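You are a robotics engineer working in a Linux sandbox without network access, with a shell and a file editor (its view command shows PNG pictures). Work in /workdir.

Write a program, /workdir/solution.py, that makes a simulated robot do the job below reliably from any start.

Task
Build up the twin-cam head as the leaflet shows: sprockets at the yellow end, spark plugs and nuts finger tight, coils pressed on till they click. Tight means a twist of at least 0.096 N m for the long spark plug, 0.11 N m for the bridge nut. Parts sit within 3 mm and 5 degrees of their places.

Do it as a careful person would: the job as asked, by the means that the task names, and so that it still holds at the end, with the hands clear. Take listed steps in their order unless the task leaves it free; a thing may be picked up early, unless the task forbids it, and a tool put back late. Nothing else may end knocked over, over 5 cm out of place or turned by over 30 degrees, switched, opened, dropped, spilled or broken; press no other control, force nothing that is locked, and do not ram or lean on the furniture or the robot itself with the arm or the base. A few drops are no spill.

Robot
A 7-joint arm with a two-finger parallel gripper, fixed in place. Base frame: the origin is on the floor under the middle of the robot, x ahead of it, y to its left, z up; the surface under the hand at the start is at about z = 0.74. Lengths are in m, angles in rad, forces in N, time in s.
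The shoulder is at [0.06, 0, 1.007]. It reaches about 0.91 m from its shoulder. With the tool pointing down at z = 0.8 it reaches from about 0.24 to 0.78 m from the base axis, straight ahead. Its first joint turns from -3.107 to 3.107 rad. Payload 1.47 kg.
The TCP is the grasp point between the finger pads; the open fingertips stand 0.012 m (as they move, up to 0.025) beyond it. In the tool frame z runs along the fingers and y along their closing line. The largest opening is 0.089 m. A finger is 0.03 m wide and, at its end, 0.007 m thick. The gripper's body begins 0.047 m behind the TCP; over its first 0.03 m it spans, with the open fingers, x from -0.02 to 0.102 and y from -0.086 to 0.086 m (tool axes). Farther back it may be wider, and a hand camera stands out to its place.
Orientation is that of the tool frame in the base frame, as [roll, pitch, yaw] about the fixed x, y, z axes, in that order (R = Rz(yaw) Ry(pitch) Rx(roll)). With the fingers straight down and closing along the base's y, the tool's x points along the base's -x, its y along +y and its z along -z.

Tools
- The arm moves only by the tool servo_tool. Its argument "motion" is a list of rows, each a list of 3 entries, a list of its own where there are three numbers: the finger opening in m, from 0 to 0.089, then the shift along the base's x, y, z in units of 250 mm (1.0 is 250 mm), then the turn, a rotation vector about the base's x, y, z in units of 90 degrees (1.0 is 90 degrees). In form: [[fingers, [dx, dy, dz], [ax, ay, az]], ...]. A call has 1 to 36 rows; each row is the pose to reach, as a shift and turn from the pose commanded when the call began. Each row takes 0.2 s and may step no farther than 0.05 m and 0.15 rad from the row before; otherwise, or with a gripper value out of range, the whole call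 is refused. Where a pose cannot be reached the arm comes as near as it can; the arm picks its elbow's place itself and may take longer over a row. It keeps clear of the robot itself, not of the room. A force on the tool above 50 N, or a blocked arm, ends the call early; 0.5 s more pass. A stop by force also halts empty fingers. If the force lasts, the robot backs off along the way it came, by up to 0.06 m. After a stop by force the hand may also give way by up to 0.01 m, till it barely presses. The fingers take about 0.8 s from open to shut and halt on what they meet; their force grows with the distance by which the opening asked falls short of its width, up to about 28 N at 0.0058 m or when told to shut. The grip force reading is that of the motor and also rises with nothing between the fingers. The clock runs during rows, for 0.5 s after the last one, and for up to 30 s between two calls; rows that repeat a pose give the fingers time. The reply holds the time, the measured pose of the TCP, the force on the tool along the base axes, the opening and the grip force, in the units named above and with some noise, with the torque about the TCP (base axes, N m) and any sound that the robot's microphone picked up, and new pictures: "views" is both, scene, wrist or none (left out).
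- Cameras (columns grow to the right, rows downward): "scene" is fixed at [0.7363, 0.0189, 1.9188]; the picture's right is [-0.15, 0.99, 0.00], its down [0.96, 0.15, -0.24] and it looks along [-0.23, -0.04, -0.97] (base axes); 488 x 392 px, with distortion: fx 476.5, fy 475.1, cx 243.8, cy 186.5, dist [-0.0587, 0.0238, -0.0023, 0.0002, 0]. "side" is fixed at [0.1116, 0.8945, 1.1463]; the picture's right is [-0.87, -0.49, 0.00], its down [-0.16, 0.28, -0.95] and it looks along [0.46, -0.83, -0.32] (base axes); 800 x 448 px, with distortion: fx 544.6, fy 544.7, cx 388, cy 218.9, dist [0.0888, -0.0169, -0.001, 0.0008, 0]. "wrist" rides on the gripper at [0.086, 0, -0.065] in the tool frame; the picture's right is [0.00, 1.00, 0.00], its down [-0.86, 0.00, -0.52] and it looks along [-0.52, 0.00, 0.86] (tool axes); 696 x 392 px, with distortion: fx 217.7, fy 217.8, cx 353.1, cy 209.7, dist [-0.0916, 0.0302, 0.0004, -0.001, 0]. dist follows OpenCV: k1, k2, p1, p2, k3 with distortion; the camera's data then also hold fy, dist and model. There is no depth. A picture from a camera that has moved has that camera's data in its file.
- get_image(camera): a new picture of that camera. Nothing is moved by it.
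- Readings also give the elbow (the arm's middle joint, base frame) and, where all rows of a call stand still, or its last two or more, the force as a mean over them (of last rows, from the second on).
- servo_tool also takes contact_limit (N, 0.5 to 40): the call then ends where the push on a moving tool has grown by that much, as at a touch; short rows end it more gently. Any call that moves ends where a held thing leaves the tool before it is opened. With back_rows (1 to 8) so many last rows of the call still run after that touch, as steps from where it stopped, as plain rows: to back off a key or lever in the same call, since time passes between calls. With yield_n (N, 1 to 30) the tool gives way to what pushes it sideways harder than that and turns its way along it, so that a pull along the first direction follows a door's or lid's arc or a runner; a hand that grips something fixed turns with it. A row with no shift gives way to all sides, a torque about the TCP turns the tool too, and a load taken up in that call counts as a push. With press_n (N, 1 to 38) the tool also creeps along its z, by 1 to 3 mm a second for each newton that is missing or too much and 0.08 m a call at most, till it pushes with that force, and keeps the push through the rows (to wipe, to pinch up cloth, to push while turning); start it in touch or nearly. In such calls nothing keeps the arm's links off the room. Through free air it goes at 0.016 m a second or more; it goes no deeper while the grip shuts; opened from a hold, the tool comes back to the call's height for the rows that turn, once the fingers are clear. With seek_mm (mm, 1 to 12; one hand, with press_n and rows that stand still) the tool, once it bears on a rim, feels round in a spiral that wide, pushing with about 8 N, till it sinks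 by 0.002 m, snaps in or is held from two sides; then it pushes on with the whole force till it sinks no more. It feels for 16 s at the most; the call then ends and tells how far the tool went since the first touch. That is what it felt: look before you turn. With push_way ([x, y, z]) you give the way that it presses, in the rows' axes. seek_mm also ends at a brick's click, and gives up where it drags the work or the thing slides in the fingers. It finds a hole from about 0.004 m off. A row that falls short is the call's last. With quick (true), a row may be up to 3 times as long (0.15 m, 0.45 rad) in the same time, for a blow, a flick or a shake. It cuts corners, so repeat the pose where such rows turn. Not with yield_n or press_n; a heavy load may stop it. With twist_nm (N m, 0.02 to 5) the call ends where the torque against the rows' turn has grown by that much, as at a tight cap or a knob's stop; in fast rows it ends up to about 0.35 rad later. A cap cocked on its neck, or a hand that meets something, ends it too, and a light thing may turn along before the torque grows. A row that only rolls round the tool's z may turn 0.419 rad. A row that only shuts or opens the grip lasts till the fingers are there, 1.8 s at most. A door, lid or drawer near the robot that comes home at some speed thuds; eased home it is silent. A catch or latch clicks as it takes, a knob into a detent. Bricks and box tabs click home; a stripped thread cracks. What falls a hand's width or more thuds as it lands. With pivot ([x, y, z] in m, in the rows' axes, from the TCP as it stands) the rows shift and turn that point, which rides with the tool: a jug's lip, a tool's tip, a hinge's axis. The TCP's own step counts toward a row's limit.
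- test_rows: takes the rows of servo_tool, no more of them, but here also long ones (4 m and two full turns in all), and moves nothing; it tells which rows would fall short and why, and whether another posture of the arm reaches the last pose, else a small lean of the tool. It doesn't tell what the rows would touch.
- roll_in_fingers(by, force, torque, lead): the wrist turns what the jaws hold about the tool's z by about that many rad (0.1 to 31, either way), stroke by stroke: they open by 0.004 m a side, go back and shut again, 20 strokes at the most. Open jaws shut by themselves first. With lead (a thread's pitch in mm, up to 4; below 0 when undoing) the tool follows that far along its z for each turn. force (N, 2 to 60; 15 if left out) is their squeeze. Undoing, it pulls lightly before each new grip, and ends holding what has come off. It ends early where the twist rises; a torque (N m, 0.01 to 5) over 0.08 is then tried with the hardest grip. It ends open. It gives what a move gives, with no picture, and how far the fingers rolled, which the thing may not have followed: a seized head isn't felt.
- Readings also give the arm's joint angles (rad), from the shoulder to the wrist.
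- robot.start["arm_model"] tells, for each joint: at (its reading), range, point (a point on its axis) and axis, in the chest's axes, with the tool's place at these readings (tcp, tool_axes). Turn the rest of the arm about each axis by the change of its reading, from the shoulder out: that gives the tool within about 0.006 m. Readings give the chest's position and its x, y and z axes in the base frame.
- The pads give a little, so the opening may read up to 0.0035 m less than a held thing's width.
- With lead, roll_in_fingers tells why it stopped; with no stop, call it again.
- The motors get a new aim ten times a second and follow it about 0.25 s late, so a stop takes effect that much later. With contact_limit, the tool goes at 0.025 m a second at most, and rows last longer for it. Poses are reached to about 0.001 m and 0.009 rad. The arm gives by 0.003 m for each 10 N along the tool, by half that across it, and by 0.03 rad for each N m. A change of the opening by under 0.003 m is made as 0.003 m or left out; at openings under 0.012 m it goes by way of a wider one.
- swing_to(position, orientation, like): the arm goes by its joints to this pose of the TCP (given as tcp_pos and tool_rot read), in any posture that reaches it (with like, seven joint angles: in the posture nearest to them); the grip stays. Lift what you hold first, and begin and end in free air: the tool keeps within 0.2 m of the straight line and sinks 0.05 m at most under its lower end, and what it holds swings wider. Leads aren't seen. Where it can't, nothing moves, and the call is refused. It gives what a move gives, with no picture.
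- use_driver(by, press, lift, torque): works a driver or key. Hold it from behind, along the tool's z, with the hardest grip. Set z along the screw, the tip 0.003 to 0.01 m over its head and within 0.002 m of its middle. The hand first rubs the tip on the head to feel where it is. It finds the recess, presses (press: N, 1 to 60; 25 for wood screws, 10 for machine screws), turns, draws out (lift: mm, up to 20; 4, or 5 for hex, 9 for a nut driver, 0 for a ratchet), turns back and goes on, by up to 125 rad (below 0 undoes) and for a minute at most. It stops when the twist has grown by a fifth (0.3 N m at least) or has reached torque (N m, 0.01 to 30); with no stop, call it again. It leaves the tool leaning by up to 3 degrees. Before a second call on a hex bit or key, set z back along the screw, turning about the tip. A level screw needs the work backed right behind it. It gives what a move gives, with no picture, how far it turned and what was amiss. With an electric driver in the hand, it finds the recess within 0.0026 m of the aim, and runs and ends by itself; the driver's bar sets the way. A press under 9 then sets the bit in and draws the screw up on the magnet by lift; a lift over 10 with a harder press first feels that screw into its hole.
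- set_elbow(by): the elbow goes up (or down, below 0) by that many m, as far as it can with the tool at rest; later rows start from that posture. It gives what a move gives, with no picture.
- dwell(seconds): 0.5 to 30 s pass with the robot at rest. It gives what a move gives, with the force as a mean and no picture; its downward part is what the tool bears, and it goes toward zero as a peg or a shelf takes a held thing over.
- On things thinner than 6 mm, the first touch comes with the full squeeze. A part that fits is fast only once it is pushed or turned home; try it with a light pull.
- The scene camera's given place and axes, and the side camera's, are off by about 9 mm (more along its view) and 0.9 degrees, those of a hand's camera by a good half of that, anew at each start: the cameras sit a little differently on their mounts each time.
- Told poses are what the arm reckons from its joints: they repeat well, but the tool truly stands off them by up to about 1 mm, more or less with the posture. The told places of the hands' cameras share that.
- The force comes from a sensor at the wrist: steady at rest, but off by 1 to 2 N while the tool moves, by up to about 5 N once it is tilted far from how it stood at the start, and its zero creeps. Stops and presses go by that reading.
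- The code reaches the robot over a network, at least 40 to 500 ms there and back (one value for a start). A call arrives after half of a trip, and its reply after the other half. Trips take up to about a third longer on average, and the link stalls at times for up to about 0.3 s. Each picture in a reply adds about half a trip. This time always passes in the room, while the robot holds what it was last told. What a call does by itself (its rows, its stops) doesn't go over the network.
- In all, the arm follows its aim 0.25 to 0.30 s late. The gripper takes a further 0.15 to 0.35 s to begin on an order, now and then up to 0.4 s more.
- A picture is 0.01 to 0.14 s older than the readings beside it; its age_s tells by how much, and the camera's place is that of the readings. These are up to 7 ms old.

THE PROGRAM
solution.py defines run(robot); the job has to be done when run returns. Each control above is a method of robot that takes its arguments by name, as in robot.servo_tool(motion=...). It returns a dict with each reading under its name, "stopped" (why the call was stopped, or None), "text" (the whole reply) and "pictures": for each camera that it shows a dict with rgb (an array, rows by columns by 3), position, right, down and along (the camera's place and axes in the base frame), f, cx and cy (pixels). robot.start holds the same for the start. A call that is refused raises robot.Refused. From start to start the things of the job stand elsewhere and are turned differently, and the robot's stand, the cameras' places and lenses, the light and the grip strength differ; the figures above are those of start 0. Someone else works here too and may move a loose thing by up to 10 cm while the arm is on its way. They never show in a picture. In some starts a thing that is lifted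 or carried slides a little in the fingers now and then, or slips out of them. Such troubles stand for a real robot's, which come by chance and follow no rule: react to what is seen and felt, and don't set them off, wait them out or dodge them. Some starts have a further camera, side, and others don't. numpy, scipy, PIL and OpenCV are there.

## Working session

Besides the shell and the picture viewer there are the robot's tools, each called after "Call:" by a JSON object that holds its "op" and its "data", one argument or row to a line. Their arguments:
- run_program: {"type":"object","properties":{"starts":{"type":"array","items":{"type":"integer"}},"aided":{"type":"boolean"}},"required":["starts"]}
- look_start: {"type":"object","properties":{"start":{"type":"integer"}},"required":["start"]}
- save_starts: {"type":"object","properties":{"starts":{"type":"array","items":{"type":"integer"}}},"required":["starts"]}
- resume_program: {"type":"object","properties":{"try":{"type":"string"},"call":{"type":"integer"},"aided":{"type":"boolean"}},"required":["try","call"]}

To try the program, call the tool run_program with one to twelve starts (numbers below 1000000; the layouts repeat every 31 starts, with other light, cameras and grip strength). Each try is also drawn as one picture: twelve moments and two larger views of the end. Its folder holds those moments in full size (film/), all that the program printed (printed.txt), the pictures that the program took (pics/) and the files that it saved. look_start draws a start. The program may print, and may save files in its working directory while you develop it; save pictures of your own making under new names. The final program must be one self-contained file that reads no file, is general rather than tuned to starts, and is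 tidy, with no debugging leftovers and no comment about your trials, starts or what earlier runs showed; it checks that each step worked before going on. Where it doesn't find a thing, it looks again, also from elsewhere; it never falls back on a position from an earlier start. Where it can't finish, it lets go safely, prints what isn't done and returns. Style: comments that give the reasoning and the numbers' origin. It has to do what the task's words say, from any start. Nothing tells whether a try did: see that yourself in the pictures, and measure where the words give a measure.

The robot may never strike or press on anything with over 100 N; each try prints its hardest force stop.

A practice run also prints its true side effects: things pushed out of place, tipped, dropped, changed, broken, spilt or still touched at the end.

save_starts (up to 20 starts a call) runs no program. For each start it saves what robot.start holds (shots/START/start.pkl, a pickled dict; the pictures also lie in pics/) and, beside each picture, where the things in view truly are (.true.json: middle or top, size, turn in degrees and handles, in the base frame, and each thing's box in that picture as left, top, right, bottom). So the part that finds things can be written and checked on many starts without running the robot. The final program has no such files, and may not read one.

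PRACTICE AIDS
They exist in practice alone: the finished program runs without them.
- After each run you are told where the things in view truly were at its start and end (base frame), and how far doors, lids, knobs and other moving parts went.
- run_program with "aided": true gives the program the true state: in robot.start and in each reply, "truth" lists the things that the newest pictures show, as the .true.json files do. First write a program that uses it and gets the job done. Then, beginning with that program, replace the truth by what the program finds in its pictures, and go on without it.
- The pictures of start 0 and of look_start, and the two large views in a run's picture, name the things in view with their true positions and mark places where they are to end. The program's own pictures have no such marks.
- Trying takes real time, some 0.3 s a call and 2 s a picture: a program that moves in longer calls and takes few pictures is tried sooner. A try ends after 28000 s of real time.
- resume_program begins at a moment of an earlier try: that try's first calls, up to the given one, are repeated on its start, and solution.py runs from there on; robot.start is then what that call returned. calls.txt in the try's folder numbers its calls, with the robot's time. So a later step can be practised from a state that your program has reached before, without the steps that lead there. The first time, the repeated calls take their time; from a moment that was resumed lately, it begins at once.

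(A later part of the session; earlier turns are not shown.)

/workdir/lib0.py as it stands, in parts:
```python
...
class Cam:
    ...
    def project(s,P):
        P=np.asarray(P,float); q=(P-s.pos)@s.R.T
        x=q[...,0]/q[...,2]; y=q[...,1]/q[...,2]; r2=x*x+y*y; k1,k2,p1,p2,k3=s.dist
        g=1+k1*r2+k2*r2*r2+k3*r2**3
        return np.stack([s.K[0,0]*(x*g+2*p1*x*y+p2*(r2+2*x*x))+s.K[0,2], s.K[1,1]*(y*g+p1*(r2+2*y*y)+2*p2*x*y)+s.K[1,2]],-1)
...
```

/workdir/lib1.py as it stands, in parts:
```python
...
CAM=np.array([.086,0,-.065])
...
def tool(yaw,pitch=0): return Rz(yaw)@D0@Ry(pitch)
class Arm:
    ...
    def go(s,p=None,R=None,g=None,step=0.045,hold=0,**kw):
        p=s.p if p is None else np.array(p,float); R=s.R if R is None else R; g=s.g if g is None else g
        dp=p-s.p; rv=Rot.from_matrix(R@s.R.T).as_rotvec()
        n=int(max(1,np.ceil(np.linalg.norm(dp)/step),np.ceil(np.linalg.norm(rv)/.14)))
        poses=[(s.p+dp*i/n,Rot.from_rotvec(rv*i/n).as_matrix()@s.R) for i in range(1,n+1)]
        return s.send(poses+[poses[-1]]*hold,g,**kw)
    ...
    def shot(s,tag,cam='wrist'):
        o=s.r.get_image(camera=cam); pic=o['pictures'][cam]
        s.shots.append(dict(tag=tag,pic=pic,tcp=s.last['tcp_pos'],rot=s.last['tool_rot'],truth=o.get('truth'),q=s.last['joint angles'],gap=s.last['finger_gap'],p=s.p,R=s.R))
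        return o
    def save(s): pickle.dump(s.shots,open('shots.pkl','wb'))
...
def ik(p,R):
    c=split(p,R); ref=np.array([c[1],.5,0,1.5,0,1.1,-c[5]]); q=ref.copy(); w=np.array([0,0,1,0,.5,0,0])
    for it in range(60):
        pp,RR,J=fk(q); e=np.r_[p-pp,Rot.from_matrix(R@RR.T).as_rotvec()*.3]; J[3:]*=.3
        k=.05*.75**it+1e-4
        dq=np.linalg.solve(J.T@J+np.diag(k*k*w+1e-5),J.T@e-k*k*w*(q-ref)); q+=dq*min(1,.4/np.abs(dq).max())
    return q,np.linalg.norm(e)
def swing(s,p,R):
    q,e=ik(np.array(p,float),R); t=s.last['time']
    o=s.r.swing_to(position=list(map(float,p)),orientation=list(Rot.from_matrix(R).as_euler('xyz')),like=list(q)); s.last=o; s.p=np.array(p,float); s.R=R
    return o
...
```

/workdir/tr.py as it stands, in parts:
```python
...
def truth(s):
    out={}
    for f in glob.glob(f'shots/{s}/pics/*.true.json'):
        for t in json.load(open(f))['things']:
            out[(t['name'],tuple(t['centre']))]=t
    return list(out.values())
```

View /workdir/start0/pics/000_scene.png

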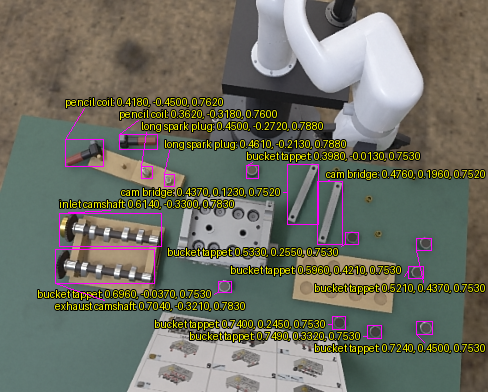

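View /workdir/start0/pics/000_side.png

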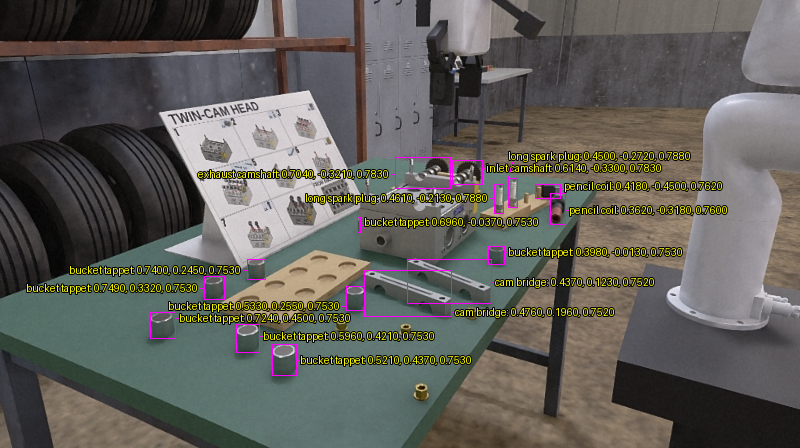

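```bash
cd /workdir && cat viz.py ba0.py m5.py tr.py solution.py; ls shots/1 shots/1/pics runs runs/005_start0; python3 -c "
import json
d=json.load(open('shots/1/pics/000_scene.true.json')) if __import__('os').path.exists('shots/1/pics/000_scene.true.json') else None
print(str(d)[:1500])"
```

```text
from lib1 import *
def ortho(c,o,ax,ay,w,h,res=.00025,grid=.01):
    # picture of the plane through o spanned by ax (right), ay (up)
    xs=np.arange(-w/2,w/2+1e-9,res); ys=np.arange(h/2,-h/2-1e-9,-res)
    P=np.array(o)+xs[None,:,None]*np.array(ax)+ys[:,None,None]*np.array(ay)
    uv=c.project(P).astype(np.float32)
    im=cv2.remap(np.ascontiguousarray(c.rgb[:,:,::-1]),uv[...,0],uv[...,1],cv2.INTER_CUBIC)
    if grid:
        for x in np.arange(-int(w/2/grid),int(w/2/grid)+1)*grid:
            for y in np.arange(-int(h/2/grid),int(h/2/grid)+1)*grid:
                p=(int(round((x+w/2)/res)),int(round((h/2-y)/res)))
                cv2.drawMarker(im,p,(0,0,255) if abs(x)<1e-6 or abs(y)<1e-6 else (0,255,255),cv2.MARKER_CROSS,5,1)
    return im
def zoom(c,P,half=40,k=6,curves=(),upright=False):
    uv=c.project(P); M=np.array([[1/k,0,uv[0]-half],[0,1/k,uv[1]-half]])
    im=cv2.warpAffine(np.ascontiguousarray(c.rgb[:,:,::-1]),M,(int(2*half*k),int(2*half*k)),flags=cv2.INTER_CUBIC|cv2.WARP_INVERSE_MAP)
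    for C in curves:
        q=(c.project(C)-uv+half)*k
        for p in q.reshape(-1,2): cv2.circle(im,(int(round(p[0])),int(round(p[1]))),1,(0,0,255),-1)
    return im[::-1,::-1].copy() if upright else im
def tile(ims,n):
    h=max(i.shape[0] for i in ims); w=max(i.shape[1] for i in ims)
    ims=[np.pad(i,((0,h-i.shape[0]),(0,w-i.shape[1]),(0,0))) for i in ims]
    ims+=[ims[0]*0]*(-len(ims)%n)
    return np.vstack([np.hstack(ims[i:i+n]) for i in range(0,len(ims),n)])
def circle(c,r,n=48):
    t=np.arange(n)*2*np.pi/n; return np.array(c)+r*np.c_[np.cos(t),np.sin(t),0*t]
from lib1 import *
from scipy.optimize import least_squares
np.set_printoptions(precision=4,suppress=True,linewidth=150)
S=[s for s in pickle.load(open('runs/004_start0/shots.pkl','rb')) if s['tag']=='head']
cams=[Cam(s['pic']) for s in S]
def corr(c,x):
    d=Cam.__new__(Cam); d.__dict__.update(c.__dict__)
    U,_,V=np.linalg.svd(c.R); R=U@V
    d.pos=c.pos+R.T@x[:3]; d.R=Rot.from_rotvec(x[3:6]).as_matrix()@R; return d
def blob(c,uv,rad):
    g=cv2.cvtColor(c.rgb,cv2.COLOR_RGB2GRAY).astype(np.float32)
    b=cv2.GaussianBlur(g,(0,0),rad*.7)-cv2.GaussianBlur(g,(0,0),rad*1.3)
    u,v=np.round(uv).astype(int); w=9
    sub=b[v-w:v+w+1,u-w:u+w+1]; j,i=np.unravel_index(sub.argmin(),sub.shape); u+=i-w; v+=j-w
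    dx=(b[v,u-1]-b[v,u+1])/(2*(b[v,u-1]+b[v,u+1]-2*b[v,u])); dy=(b[v-1,u]-b[v+1,u])/(2*(b[v-1,u]+b[v+1,u]-2*b[v,u]))
    return np.array([u+dx,v+dy]),b[v,u]
if __name__=='__main__':
    P=np.array([triang([cams[0],cams[1]],u) for u in ([[277,188],[277,184]],[[431,187],[431,184]],[[280,227],[282,216]],[[427,226],[424,215]])])
    print(P)
    P=np.array([cams[0].at_z(u,.83) for u in ([277,188],[431,187],[280,227],[427,226])]); print(P)
    x=np.zeros(6)
    for it in range(4):
        obs=[]
        for k,c in enumerate(cams):
            for j in range(4):
                uv,s=blob(c,corr(c,x).project(P[j]),3.5)
                if s<-12: obs.append((k,j,uv))
        def res(v):
            cc=[corr(c,v[:6]) for c in cams]; Q=v[6:].reshape(4,3)
            return np.concatenate([cc[k].project(Q[j])-uv for k,j,uv in obs]+[v[:3]/.02,v[3:6]/.03])
        r=least_squares(res,np.r_[x,P.ravel()],loss='soft_l1',f_scale=.3,x_scale=.001); x=r.x[:6]; P=r.x[6:].reshape(4,3)
        print(len(obs),x,np.median(np.abs(r.fun))); 
    print(P); print(np.round(r.fun,2)); np.save('x004.npy',x)
    for s in S: print(np.array(s['tcp'])-s['p'], Rot.from_matrix(rpy(s['rot'])@s['R'].T).as_rotvec(), rpy(s['rot']).T@(s['pic']['position']-np.array(s['tcp'])))
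from viz import *
from ba0 import corr,blob
from scipy.optimize import least_squares
np.set_printoptions(precision=4,suppress=True,linewidth=150)
S5=pickle.load(open('runs/005_start0/shots.pkl','rb'))
S4=[s for s in pickle.load(open('runs/004_start0/shots.pkl','rb')) if s['tag']=='head']
x=np.load('x004.npy')
def cams(tag): return [corr(Cam(s['pic']),x) for s in S4+S5 if s['tag']==tag]
import json,glob,pickle
def truth(s):
    out={}
    for f in glob.glob(f'shots/{s}/pics/*.true.json'):
        for t in json.load(open(f))['things']:
            out[(t['name'],tuple(t['centre']))]=t
    return list(out.values())
import sys,os
sys.path.insert(0,'/workdir')
from lib1 import *
r=np.radians; Z=np.array([0,0,1.])
def H(u,v,h): return np.array([.5697+v,-.0505-u,.820+h])
def run(robot):
    a=Arm(robot)
    a.go([.55,-.05,1.05],g=.05)
    for (x,y,yaw),u in (((.476,.1962,-10+.2),.092),((.437,.123,-16),-.092)):
        a.swing([x,y,1.0],tool(r(yaw)))
        a.go([x,y,.775],step=.03,g=.04,hold=1); a.go(g=0); 
        o=a.go([x,y,1.0],step=.02,hold=2); a.shot('br')
        a.swing(H(u,0,.16),tool(r(0)))
        a.go(H(u,0,.099),step=.02,hold=1); a.shot('br')
        o=a.go(H(u,0,.055),contact_limit=5); a.say('touch')
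        a.go(g=.023,hold=1); a.go(a.p+.11*Z,step=.03); a.shot('br')
    x,y=.3476,.4026
    a.swing([x,y,1.0],tool(r(0)))
    a.go([x,y,.7685],step=.03,g=.035,hold=1); a.go(g=0); 
    o=a.go([x,y,1.0],step=.02,hold=2); a.say('up'); a.shot('nut')
    y0=r(100)
    a.swing(H(.092,-.0685,.16),tool(y0))
    a.go(H(.092,-.0685,.093),step=.02,hold=1); a.shot('nut')
    o=a.go(H(.092,-.0685,.07),contact_limit=4); a.say('touch'); a.shot('nut')
    for i in range(45):
        o=robot.roll_in_fingers(by=np.pi/3,lead=1.25,torque=.17); a.last=o
        if i%6==0 or o['stopped']: a.say('roll'); print(np.round(o['tool_rot'],2),o['fingers rolled'],o['strokes']); a.shot('nut')
        a.p=np.array(o['tcp_pos']); a.R=rpy(o['tool_rot']); a.g=o['finger_gap']
        if o['stopped']: break
        rv=Rot.from_matrix(tool(y0)@a.R.T).as_rotvec()[2]/(np.pi/2)
        robot.servo_tool(motion=[[a.g,[0,0,0],[0,0,rv*k/3]] for k in (1,2,3)])
    a.go(a.p+.1*Z); a.shot('nut')
    # coil
    ax=np.array([.174,-.985,0])*np.sin(r(87))+Z*np.cos(r(87)); c=np.array([.362,-.318,.754])
    y=np.cross(Z,ax); y/=np.linalg.norm(y); up=np.cross(ax,y)
    z=-(ax+up)/2**.5; x=np.cross(y,z)
    if x@up<0: x,y=-x,-y
    R=np.c_[x,y,z]; g=c-.012*ax-z*.023
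    print(split(g,R))
    a.swing([g[0],g[1],1.0],R); a.go(g-z*.06,g=.045); a.go(g,step=.01,contact_limit=5); a.say('coil'); a.go(g=0); a.say('grip'); a.shot('coil')
    a.go(a.p+Z*.22,step=.02); a.say('up'); a.shot('coil')
    C=np.c_[up,np.cross(ax,up),ax]; rel=C.T@R; tip=R.T@(c-.047*ax-g)
    R2=Rz(r(90))@rel; p2=H(.04,0,.072)-R2@tip; print(split(p2,R2))
    a.swing(p2+Z*.07,R2); a.go(p2,step=.02,hold=1); a.shot('coil')
    a.go(p2-Z*.045,contact_limit=4); a.say('touch'); print('tip',a.p+R2@tip-H(0,0,0)); a.shot('coil')
    a.go(g=.04); a.go(a.p-R2[:,2]*.06,step=.02); a.shot('coil')
    a.save()
runs:
003_start0
004_start0
005_start0
006_start0
007_start0
008_start0
009_start0
010_start0

runs/005_start0:
calls.txt
film
film.png
pics
printed.txt
shots.pkl
solution.py

shots/1:
pics
start.pkl

shots/1/pics:
000_scene.json
000_scene.png
000_scene.true.json
000_side.json
000_side.png
000_side.true.json
000_wrist.json
000_wrist.png
000_wrist.true.json
{'time_s': 0.0, 'things': [{'name': 'bucket tappet', 'centre': [0.371, 0.338, 0.753], 'size': [0.028, 0.028, 0.026], 'yaw': -77.0, 'tilt': 0, 'foot_top_z': [0.74, 0.766], 'box': [94, 150, 107, 162]}, {'name': 'bucket tappet', 'centre': [0.709, 0.154, 0.753], 'size': [0.028, 0.028, 0.026], 'yaw': -45.0, 'tilt': 0, 'foot_top_z': [0.74, 0.766], 'box': [215, 84, 225, 96]}, {'name': 'bucket tappet', 'centre': [0.698, 0.011, 0.753], 'size': [0.028, 0.028, 0.026], 'yaw': -105.0, 'tilt': 0, 'foot_top_z': [0.74, 0.766], 'box': [257, 109, 267, 123]}, {'name': 'bucket tappet', 'centre': [0.467, 0.156, 0.753], 'size': [0.028, 0.028, 0.026], 'yaw': -4.0, 'tilt': 0, 'foot_top_z': [0.74, 0.766], 'box': [169, 152, 181, 165]}, {'name': 'bucket tappet', 'centre': [0.329, 0.176, 0.753], 'size': [0.028, 0.028, 0.026], 'yaw': -127.0, 'tilt': 0,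 'foot_top_z': [0.74, 0.766], 'box': [135, 191, 147, 203]}, {'name': 'bucket tappet', 'centre': [0.717, 0.424, 0.753], 'size': [0.028, 0.028, 0.026], 'yaw': 92.0, 'tilt': 0, 'foot_top_z': [0.74, 0.766], 'box': [138, 41, 149, 54]}, {'name': 'bucket tappet', 'centre': [0.347, 0.425, 0.753], 'size': [0.028, 0.028, 0.026], 'yaw': -121.0, 'tilt': 0, 'foot_top_z': [0.74, 0.766], 'box': [64, 142, 77, 154]}, {'name': 'bucket tappet', 'centre': [0.633, 0.48, 0.753], 'size': [0.028, 0.028, 0.026], 'yaw': 103.0, 'tilt': 0, 'foot_top_z': [0.74, 0.766], 'box': [106, 55, 118, 67]}, {'name': 'inlet camshaft', 'centre': [0.503, -0.357, 0.783], 'size': [0.246, 0.071, 0.071]
```

```bash
cd /workdir && python3 -c "
from viz import *
import pickle
ims=[]
for s in range(12):
    st=pickle.load(open(f'shots/{s}/start.pkl','rb'))
    c=Cam(st['pictures']['scene'])
    xs=np.linspace(0.15,1.0,340); ys=np.linspace(-.7,.7,560)
    X,Y=np.meshgrid(xs,ys,indexing='ij'); uv=c.project(np.stack([X,Y,0*X+.75],-1)).astype(np.float32)
    im=cv2.remap(c.rgb,uv[...,0],uv[...,1],cv2.INTER_CUBIC); cv2.putText(im,str(s),(5,20),0,.7,(255,255,0),2); ims.append(im)
cv2.imwrite('v/ov.png',np.vstack([np.hstack(ims[i:i+3]) for i in range(0,12,3)])[...,::-1])
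"
```

```text
(no output)
```

View /workdir/v/ov.png

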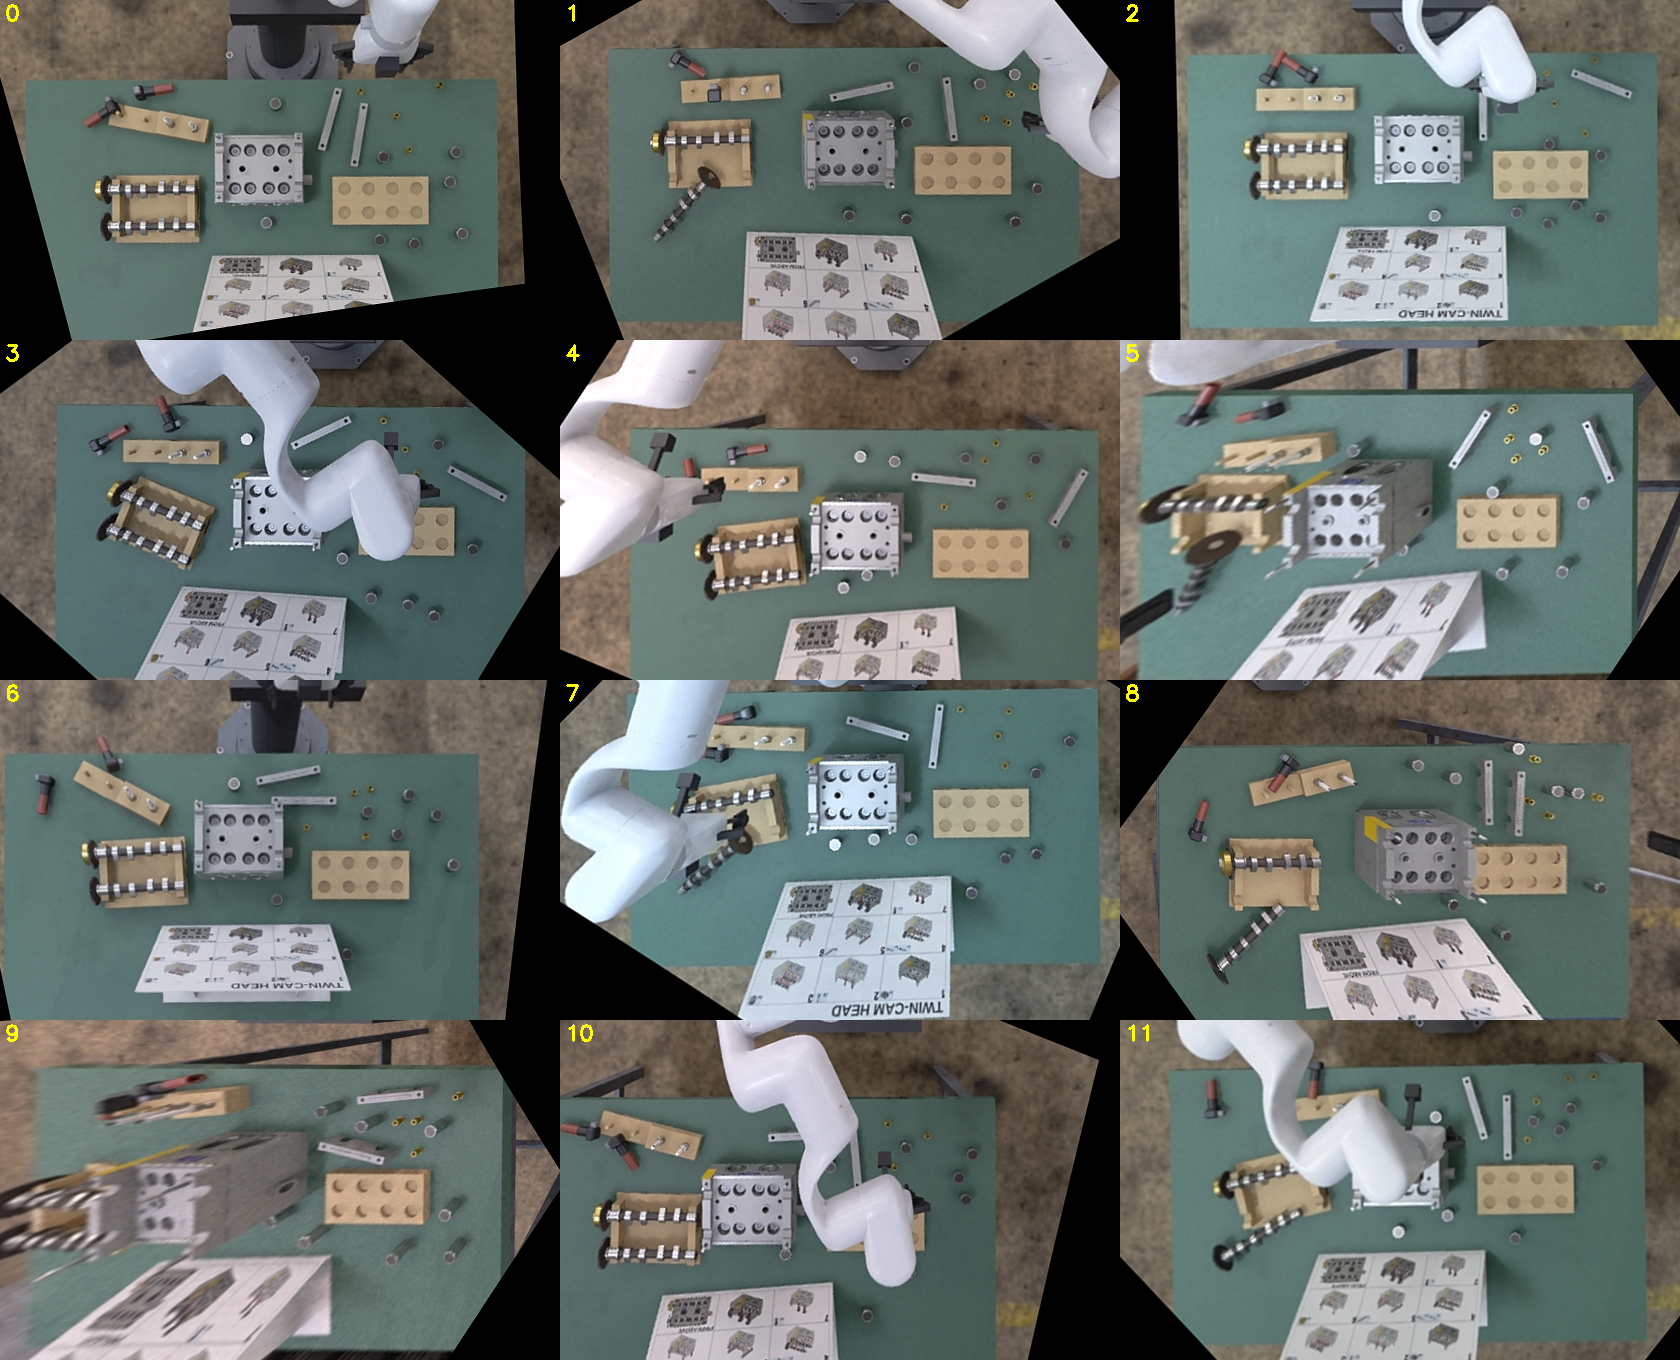

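```bash
cd /workdir && python3 -c "
from lib1 import *
from tr import truth
np.set_printoptions(precision=3,suppress=True,linewidth=170)
for s in range(21):
    st=pickle.load(open(f'shots/{s}/start.pkl','rb')); T=truth(s)
    w=st['pictures']['wrist']
    print(s,st['tcp_pos'],st['tool_rot'],np.array(st['joint angles']),st['chest position'],sorted({t['foot_top_z'][0] for t in T if 'tapp' in t['name']}),w['f'],w['rgb'].shape[:2])
print(st.keys()); print(st['arm_model']); print(st['text'])
"; cat runs/008_start0/calls.txt | sed -n 1,12p | cut -c1-200
```

```text
0 [0.4092, 0.1796, 1.062] [3.141, 0.0, -3.141] [ 1.237 -0.377 -0.632  2.063 -0.223  1.395 -2.461] [-0.0001, 0.0, 1.0068] [0.74] 217.7 (392, 696)
1 [0.4005, 0.3527, 1.0324] [-3.142, 0.0, 3.142] [ 0.794  0.038  0.01   1.808  0.     1.295 -2.339] [0.0001, -0.0, 1.007] [0.74] 217.7 (392, 696)
2 [0.3824, 0.2609, 1.0691] [-3.14, 0.0, -3.14] [ 0.742 -0.218 -0.052  1.979 -0.012  1.382 -2.45 ] [-0.0001, -0.0001, 1.007] [0.74] 217.7 (392, 696)
3 [0.4538, 0.2704, 1.0216] [3.142, -0.002, 3.14] [ 0.593 -0.002  0.009  1.885  0.002  1.258 -2.539] [0.0002, -0.0, 1.007] [0.74] 217.7 (392, 696)
4 [0.436, -0.1921, 1.0924] [3.142, 0.0, 3.141] [-0.834 -0.201  0.321  1.883  0.063  1.449  2.615] [0.0, -0.0001, 1.007] [0.74] 217.7 (392, 696)
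5 [0.3858, 0.0634, 1.1161] [-3.142, -0.002, 3.141] [ 1.388 -0.775 -0.731  2.028 -0.492  1.724 -2.405] [-0.0, -0.0001, 1.007] [0.74] 217.7 (392, 696)
6 [0.411, 0.0212, 1.1228] [-3.141, 0.0, -3.14] [-1.625 -1.073  0.815  1.908  0.777  1.993  2.367] [0.0, -0.0001, 1.007] [0.74] 217.7 (392, 696)
7 [0.401, -0.1543, 1.0398] [-3.14, 0.002, -3.141] [-0.656 -0.365  0.195  2.189  0.072  1.311  2.649] [-0.0001, 0.0001, 1.007] [0.74] 217.7 (392, 696)
8 [0.4395, 0.3031, 1.0224] [3.141, 0.0, 3.142] [ 0.635  0.024  0.04   1.852 -0.002  1.264 -2.468] [0.0001, 0.0001, 1.0071] [0.74] 217.7 (392, 696)
9 [0.4076, 0.2098, 1.0594] [3.142, 0.0, -3.141] [ 0.932 -0.265 -0.339  2.035 -0.089  1.36  -2.519] [-0.0, -0.0, 1.0071] [0.74] 217.7 (392, 696)
10 [0.4511, 0.1017, 1.0419] [-3.14, -0.002, 3.141] [ 0.976 -0.319 -0.623  2.084 -0.19   1.326 -2.717] [0.0, -0.0, 1.0071] [0.74] 217.7 (392, 696)
11 [0.3708, 0.1263, 1.1168] [-3.14, 0.0, -3.141] [ 1.215 -0.59  -0.565  2.04  -0.305  1.616 -2.426] [-0.0, 0.0, 1.007] [0.74] 217.7 (392, 696)
12 [0.4212, -0.1969, 1.0969] [3.141, 0.0, 3.14] [-0.721 -0.227  0.192  1.902  0.044  1.463  2.604] [0.0, 0.0002, 1.007] [0.74] 217.7 (392, 696)
13 [0.4143, -0.1543, 1.0288] [3.142, 0.0, 3.142] [-1.752 -0.744  1.     2.138  0.609  1.484  2.182] [-0.0002, -0.0, 1.0069] [0.74] 217.7 (392, 696)
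14 [0.4599, -0.0639, 1.071] [-3.14, 0.001, 3.14] [ 1.346 -0.773 -1.035  1.958 -0.648  1.63  -2.719] [-0.0, -0.0001, 1.007] [0.74] 217.7 (392, 696)
15 [0.4061, 0.0611, 1.0482] [3.139, 0.0, 3.14] [ 1.339 -0.754 -0.829  2.192 -0.529  1.522 -2.443] [0.0, 0.0001, 1.007] [0.74] 217.7 (392, 696)
16 [0.391, -0.0286, 1.0764] [-3.141, 0.0, 3.14] [ 1.164 -0.869 -0.785  2.149 -0.572  1.67  -2.615] [0.0002, 0.0, 1.007] [0.74] 217.7 (392, 696)
17 [0.3856, 0.0709, 1.117] [3.141, 0.0, 3.141] [ 1.375 -0.752 -0.721  2.026 -0.473  1.71  -2.407] [-0.0001, 0.0001, 1.007] [0.74] 217.7 (392, 696)
18 [0.4466, -0.293, 1.0266] [-3.141, 0.004, 3.14] [-0.599  0.021 -0.051  1.847  0.003  1.272  2.492] [0.0, 0.0002, 1.007] [0.74] 217.7 (392, 696)
19 [0.4561, 0.0771, 1.0397] [-3.142, 0.0, 3.142] [ 0.922 -0.325 -0.632  2.093 -0.195  1.319 -2.775] [-0.0001, -0.0001, 1.007] [0.74] 217.7 (392, 696)
20 [0.5103, -0.0643, 1.019] [3.141, 0.0, 3.14] [ 1.658 -0.997 -1.208  1.899 -0.909  1.679 -2.581] [0.0001, 0.0, 1.007] [0.74] 217.7 (392, 696)
dict_keys(['stopped', 'text', 'time', 'tcp_pos', 'tool_rot', 'wrist_force', 'ft_torque', 'finger_gap', 'grasp_force', 'joint angles', 'elbow', 'chest position', 'chest axes', 'pictures', 'arm_model'])
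{'at': [1.65771, -0.99641, -1.20777, 1.89822, -0.91001, 1.67831, -2.58064], 'range': [[-3.05433, 3.05433], [-2.02458, 2.05949], [-3.05433, 3.05433], [-0.05236, 3.15905], [-3.05433, 3.05433], [-1.65806, 3.10669], [-3.05433, 3.05433]], 'point': [[0.06, 0.0, 0.0], [0.06, 0.0, 0.0], [0.0813, -0.2451, 0.1592], [0.1294, -0.2307, 0.1748], [0.4461, -0.1045, 0.259], [0.4461, -0.1045, 0.259], [0.5105, -0.0642, 0.162]], 'axis': [[0.0, 0.0, 1.0], [-0.9962, -0.0868, 0.0], [0.0729, -0.8364, 0.5433], [-0.3978, 0.4752, 0.7848], [0.8426, 0.5278, 0.1076], [-0.5308, 0.8475, -0.0001], [0.0003, 0.0, -1.0]], 'slides': [False, False, False, False, False, False, False], 'tcp': [0.5106, -0.0642, 0.0122], 'tool_axes': [[-1.0, 0.0013, -0.0003], [0.0013, 1.0, 0.0], [0.0003, 0.0, -1.0]]}
time: 0.0
tcp_pos: [0.5103, -0.0643, 1.019]
tool_rot: [3.141, 0.0, 3.14]
wrist_force: [0.0, 0.0, 0.0]
ft_torque: [0.0, 0.0, 0.0]
finger_gap: 0.089
grasp_force: 0.1
joint angles: [1.658, -0.997, -1.208, 1.899, -0.909, 1.679, -2.581]
elbow: [0.1291, -0.231, 1.1821]
chest position: [0.0001, 0.0, 1.007]
chest axes: [[1.0, -0.0004, 0.0], [0.0004, 1.0, 0.0], [0.0, 0.0, 1.0]]
1 4.6 s servo_tool
2 8.2 s servo_tool
3 10.2 s servo_tool
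4 11.8 s servo_tool
5 11.8 s get_image
6 12.6 s servo_tool
7 13.4 s servo_tool
8 14.4 s servo_tool
9 15.6 s servo_tool
10 17.2 s servo_tool
11 19.0 s servo_tool
12 20.9 s servo_tool
```

```bash
cd /workdir && cat > solution.py <<'EOF'
import sys
sys.path.insert(0,'/workdir')
from lib1 import *
r=np.radians
def run(robot):
    a=Arm(robot)
    def top(rad,az,z,lean=0,psi=0):
        c=np.array([.06+rad*np.cos(az),rad*np.sin(az),z]); R=tool(az+psi,np.arctan2(.5168,.856)+lean)
        a.swing(c-R@CAM,R); a.go(hold=1); a.shot('survey')
    s=1 if robot.start['tcp_pos'][1]>0 else -1
    for az in (56,28,0,-28,-56): top(.52,r(az*s),1.13)
    for az in (-60,-30,0,30,60): top(.28,r(az*s),1.13)
    a.save()
EOF
python3 -c "
from lib1 import *
r=np.radians
for rad in (.28,.52):
    az=.3;c=np.array([.06+rad*np.cos(az),rad*np.sin(az),1.13]); R=tool(az,np.arctan2(.5168,.856)); print(c-R@CAM,R@[-.5168,0,.856],ik(c-R@CAM,R))
"
```

```text
[0.28925435 0.07091668 1.0299061 ] [-1.49552808e-16 -2.67803875e-17 -9.99909116e-01] (array([ 3.00000000e-01, -1.46349053e+00,  7.54943648e-17,  2.93422189e+00,
        3.09522694e-17,  1.12769756e+00,  9.82526999e-17]), np.float64(2.571650625529952e-16))
[0.51853511 0.14184153 1.0299061 ] [-1.49552808e-16 -2.67803875e-17 -9.99909116e-01] (array([ 3.00000000e-01, -3.44995168e-01, -1.60541679e-16,  2.42288829e+00,
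        1.40435253e-16,  5.20535803e-01, -3.72237502e-16]), np.float64(4.03427386066476e-16))
```

```bash
cd /workdir && sed -i 's/top(.28,r(az\*s),1.13)/top(.36,r(az*s),1.13,r(-18))/; s/top(.52,r(az\*s),1.13)/top(.58,r(az*s),1.13)/' solution.py && cat solution.py | tail -4
```

```text
    s=1 if robot.start['tcp_pos'][1]>0 else -1
    for az in (56,28,0,-28,-56): top(.58,r(az*s),1.13)
    for az in (-60,-30,0,30,60): top(.36,r(az*s),1.13,r(-18))
    a.save()
```

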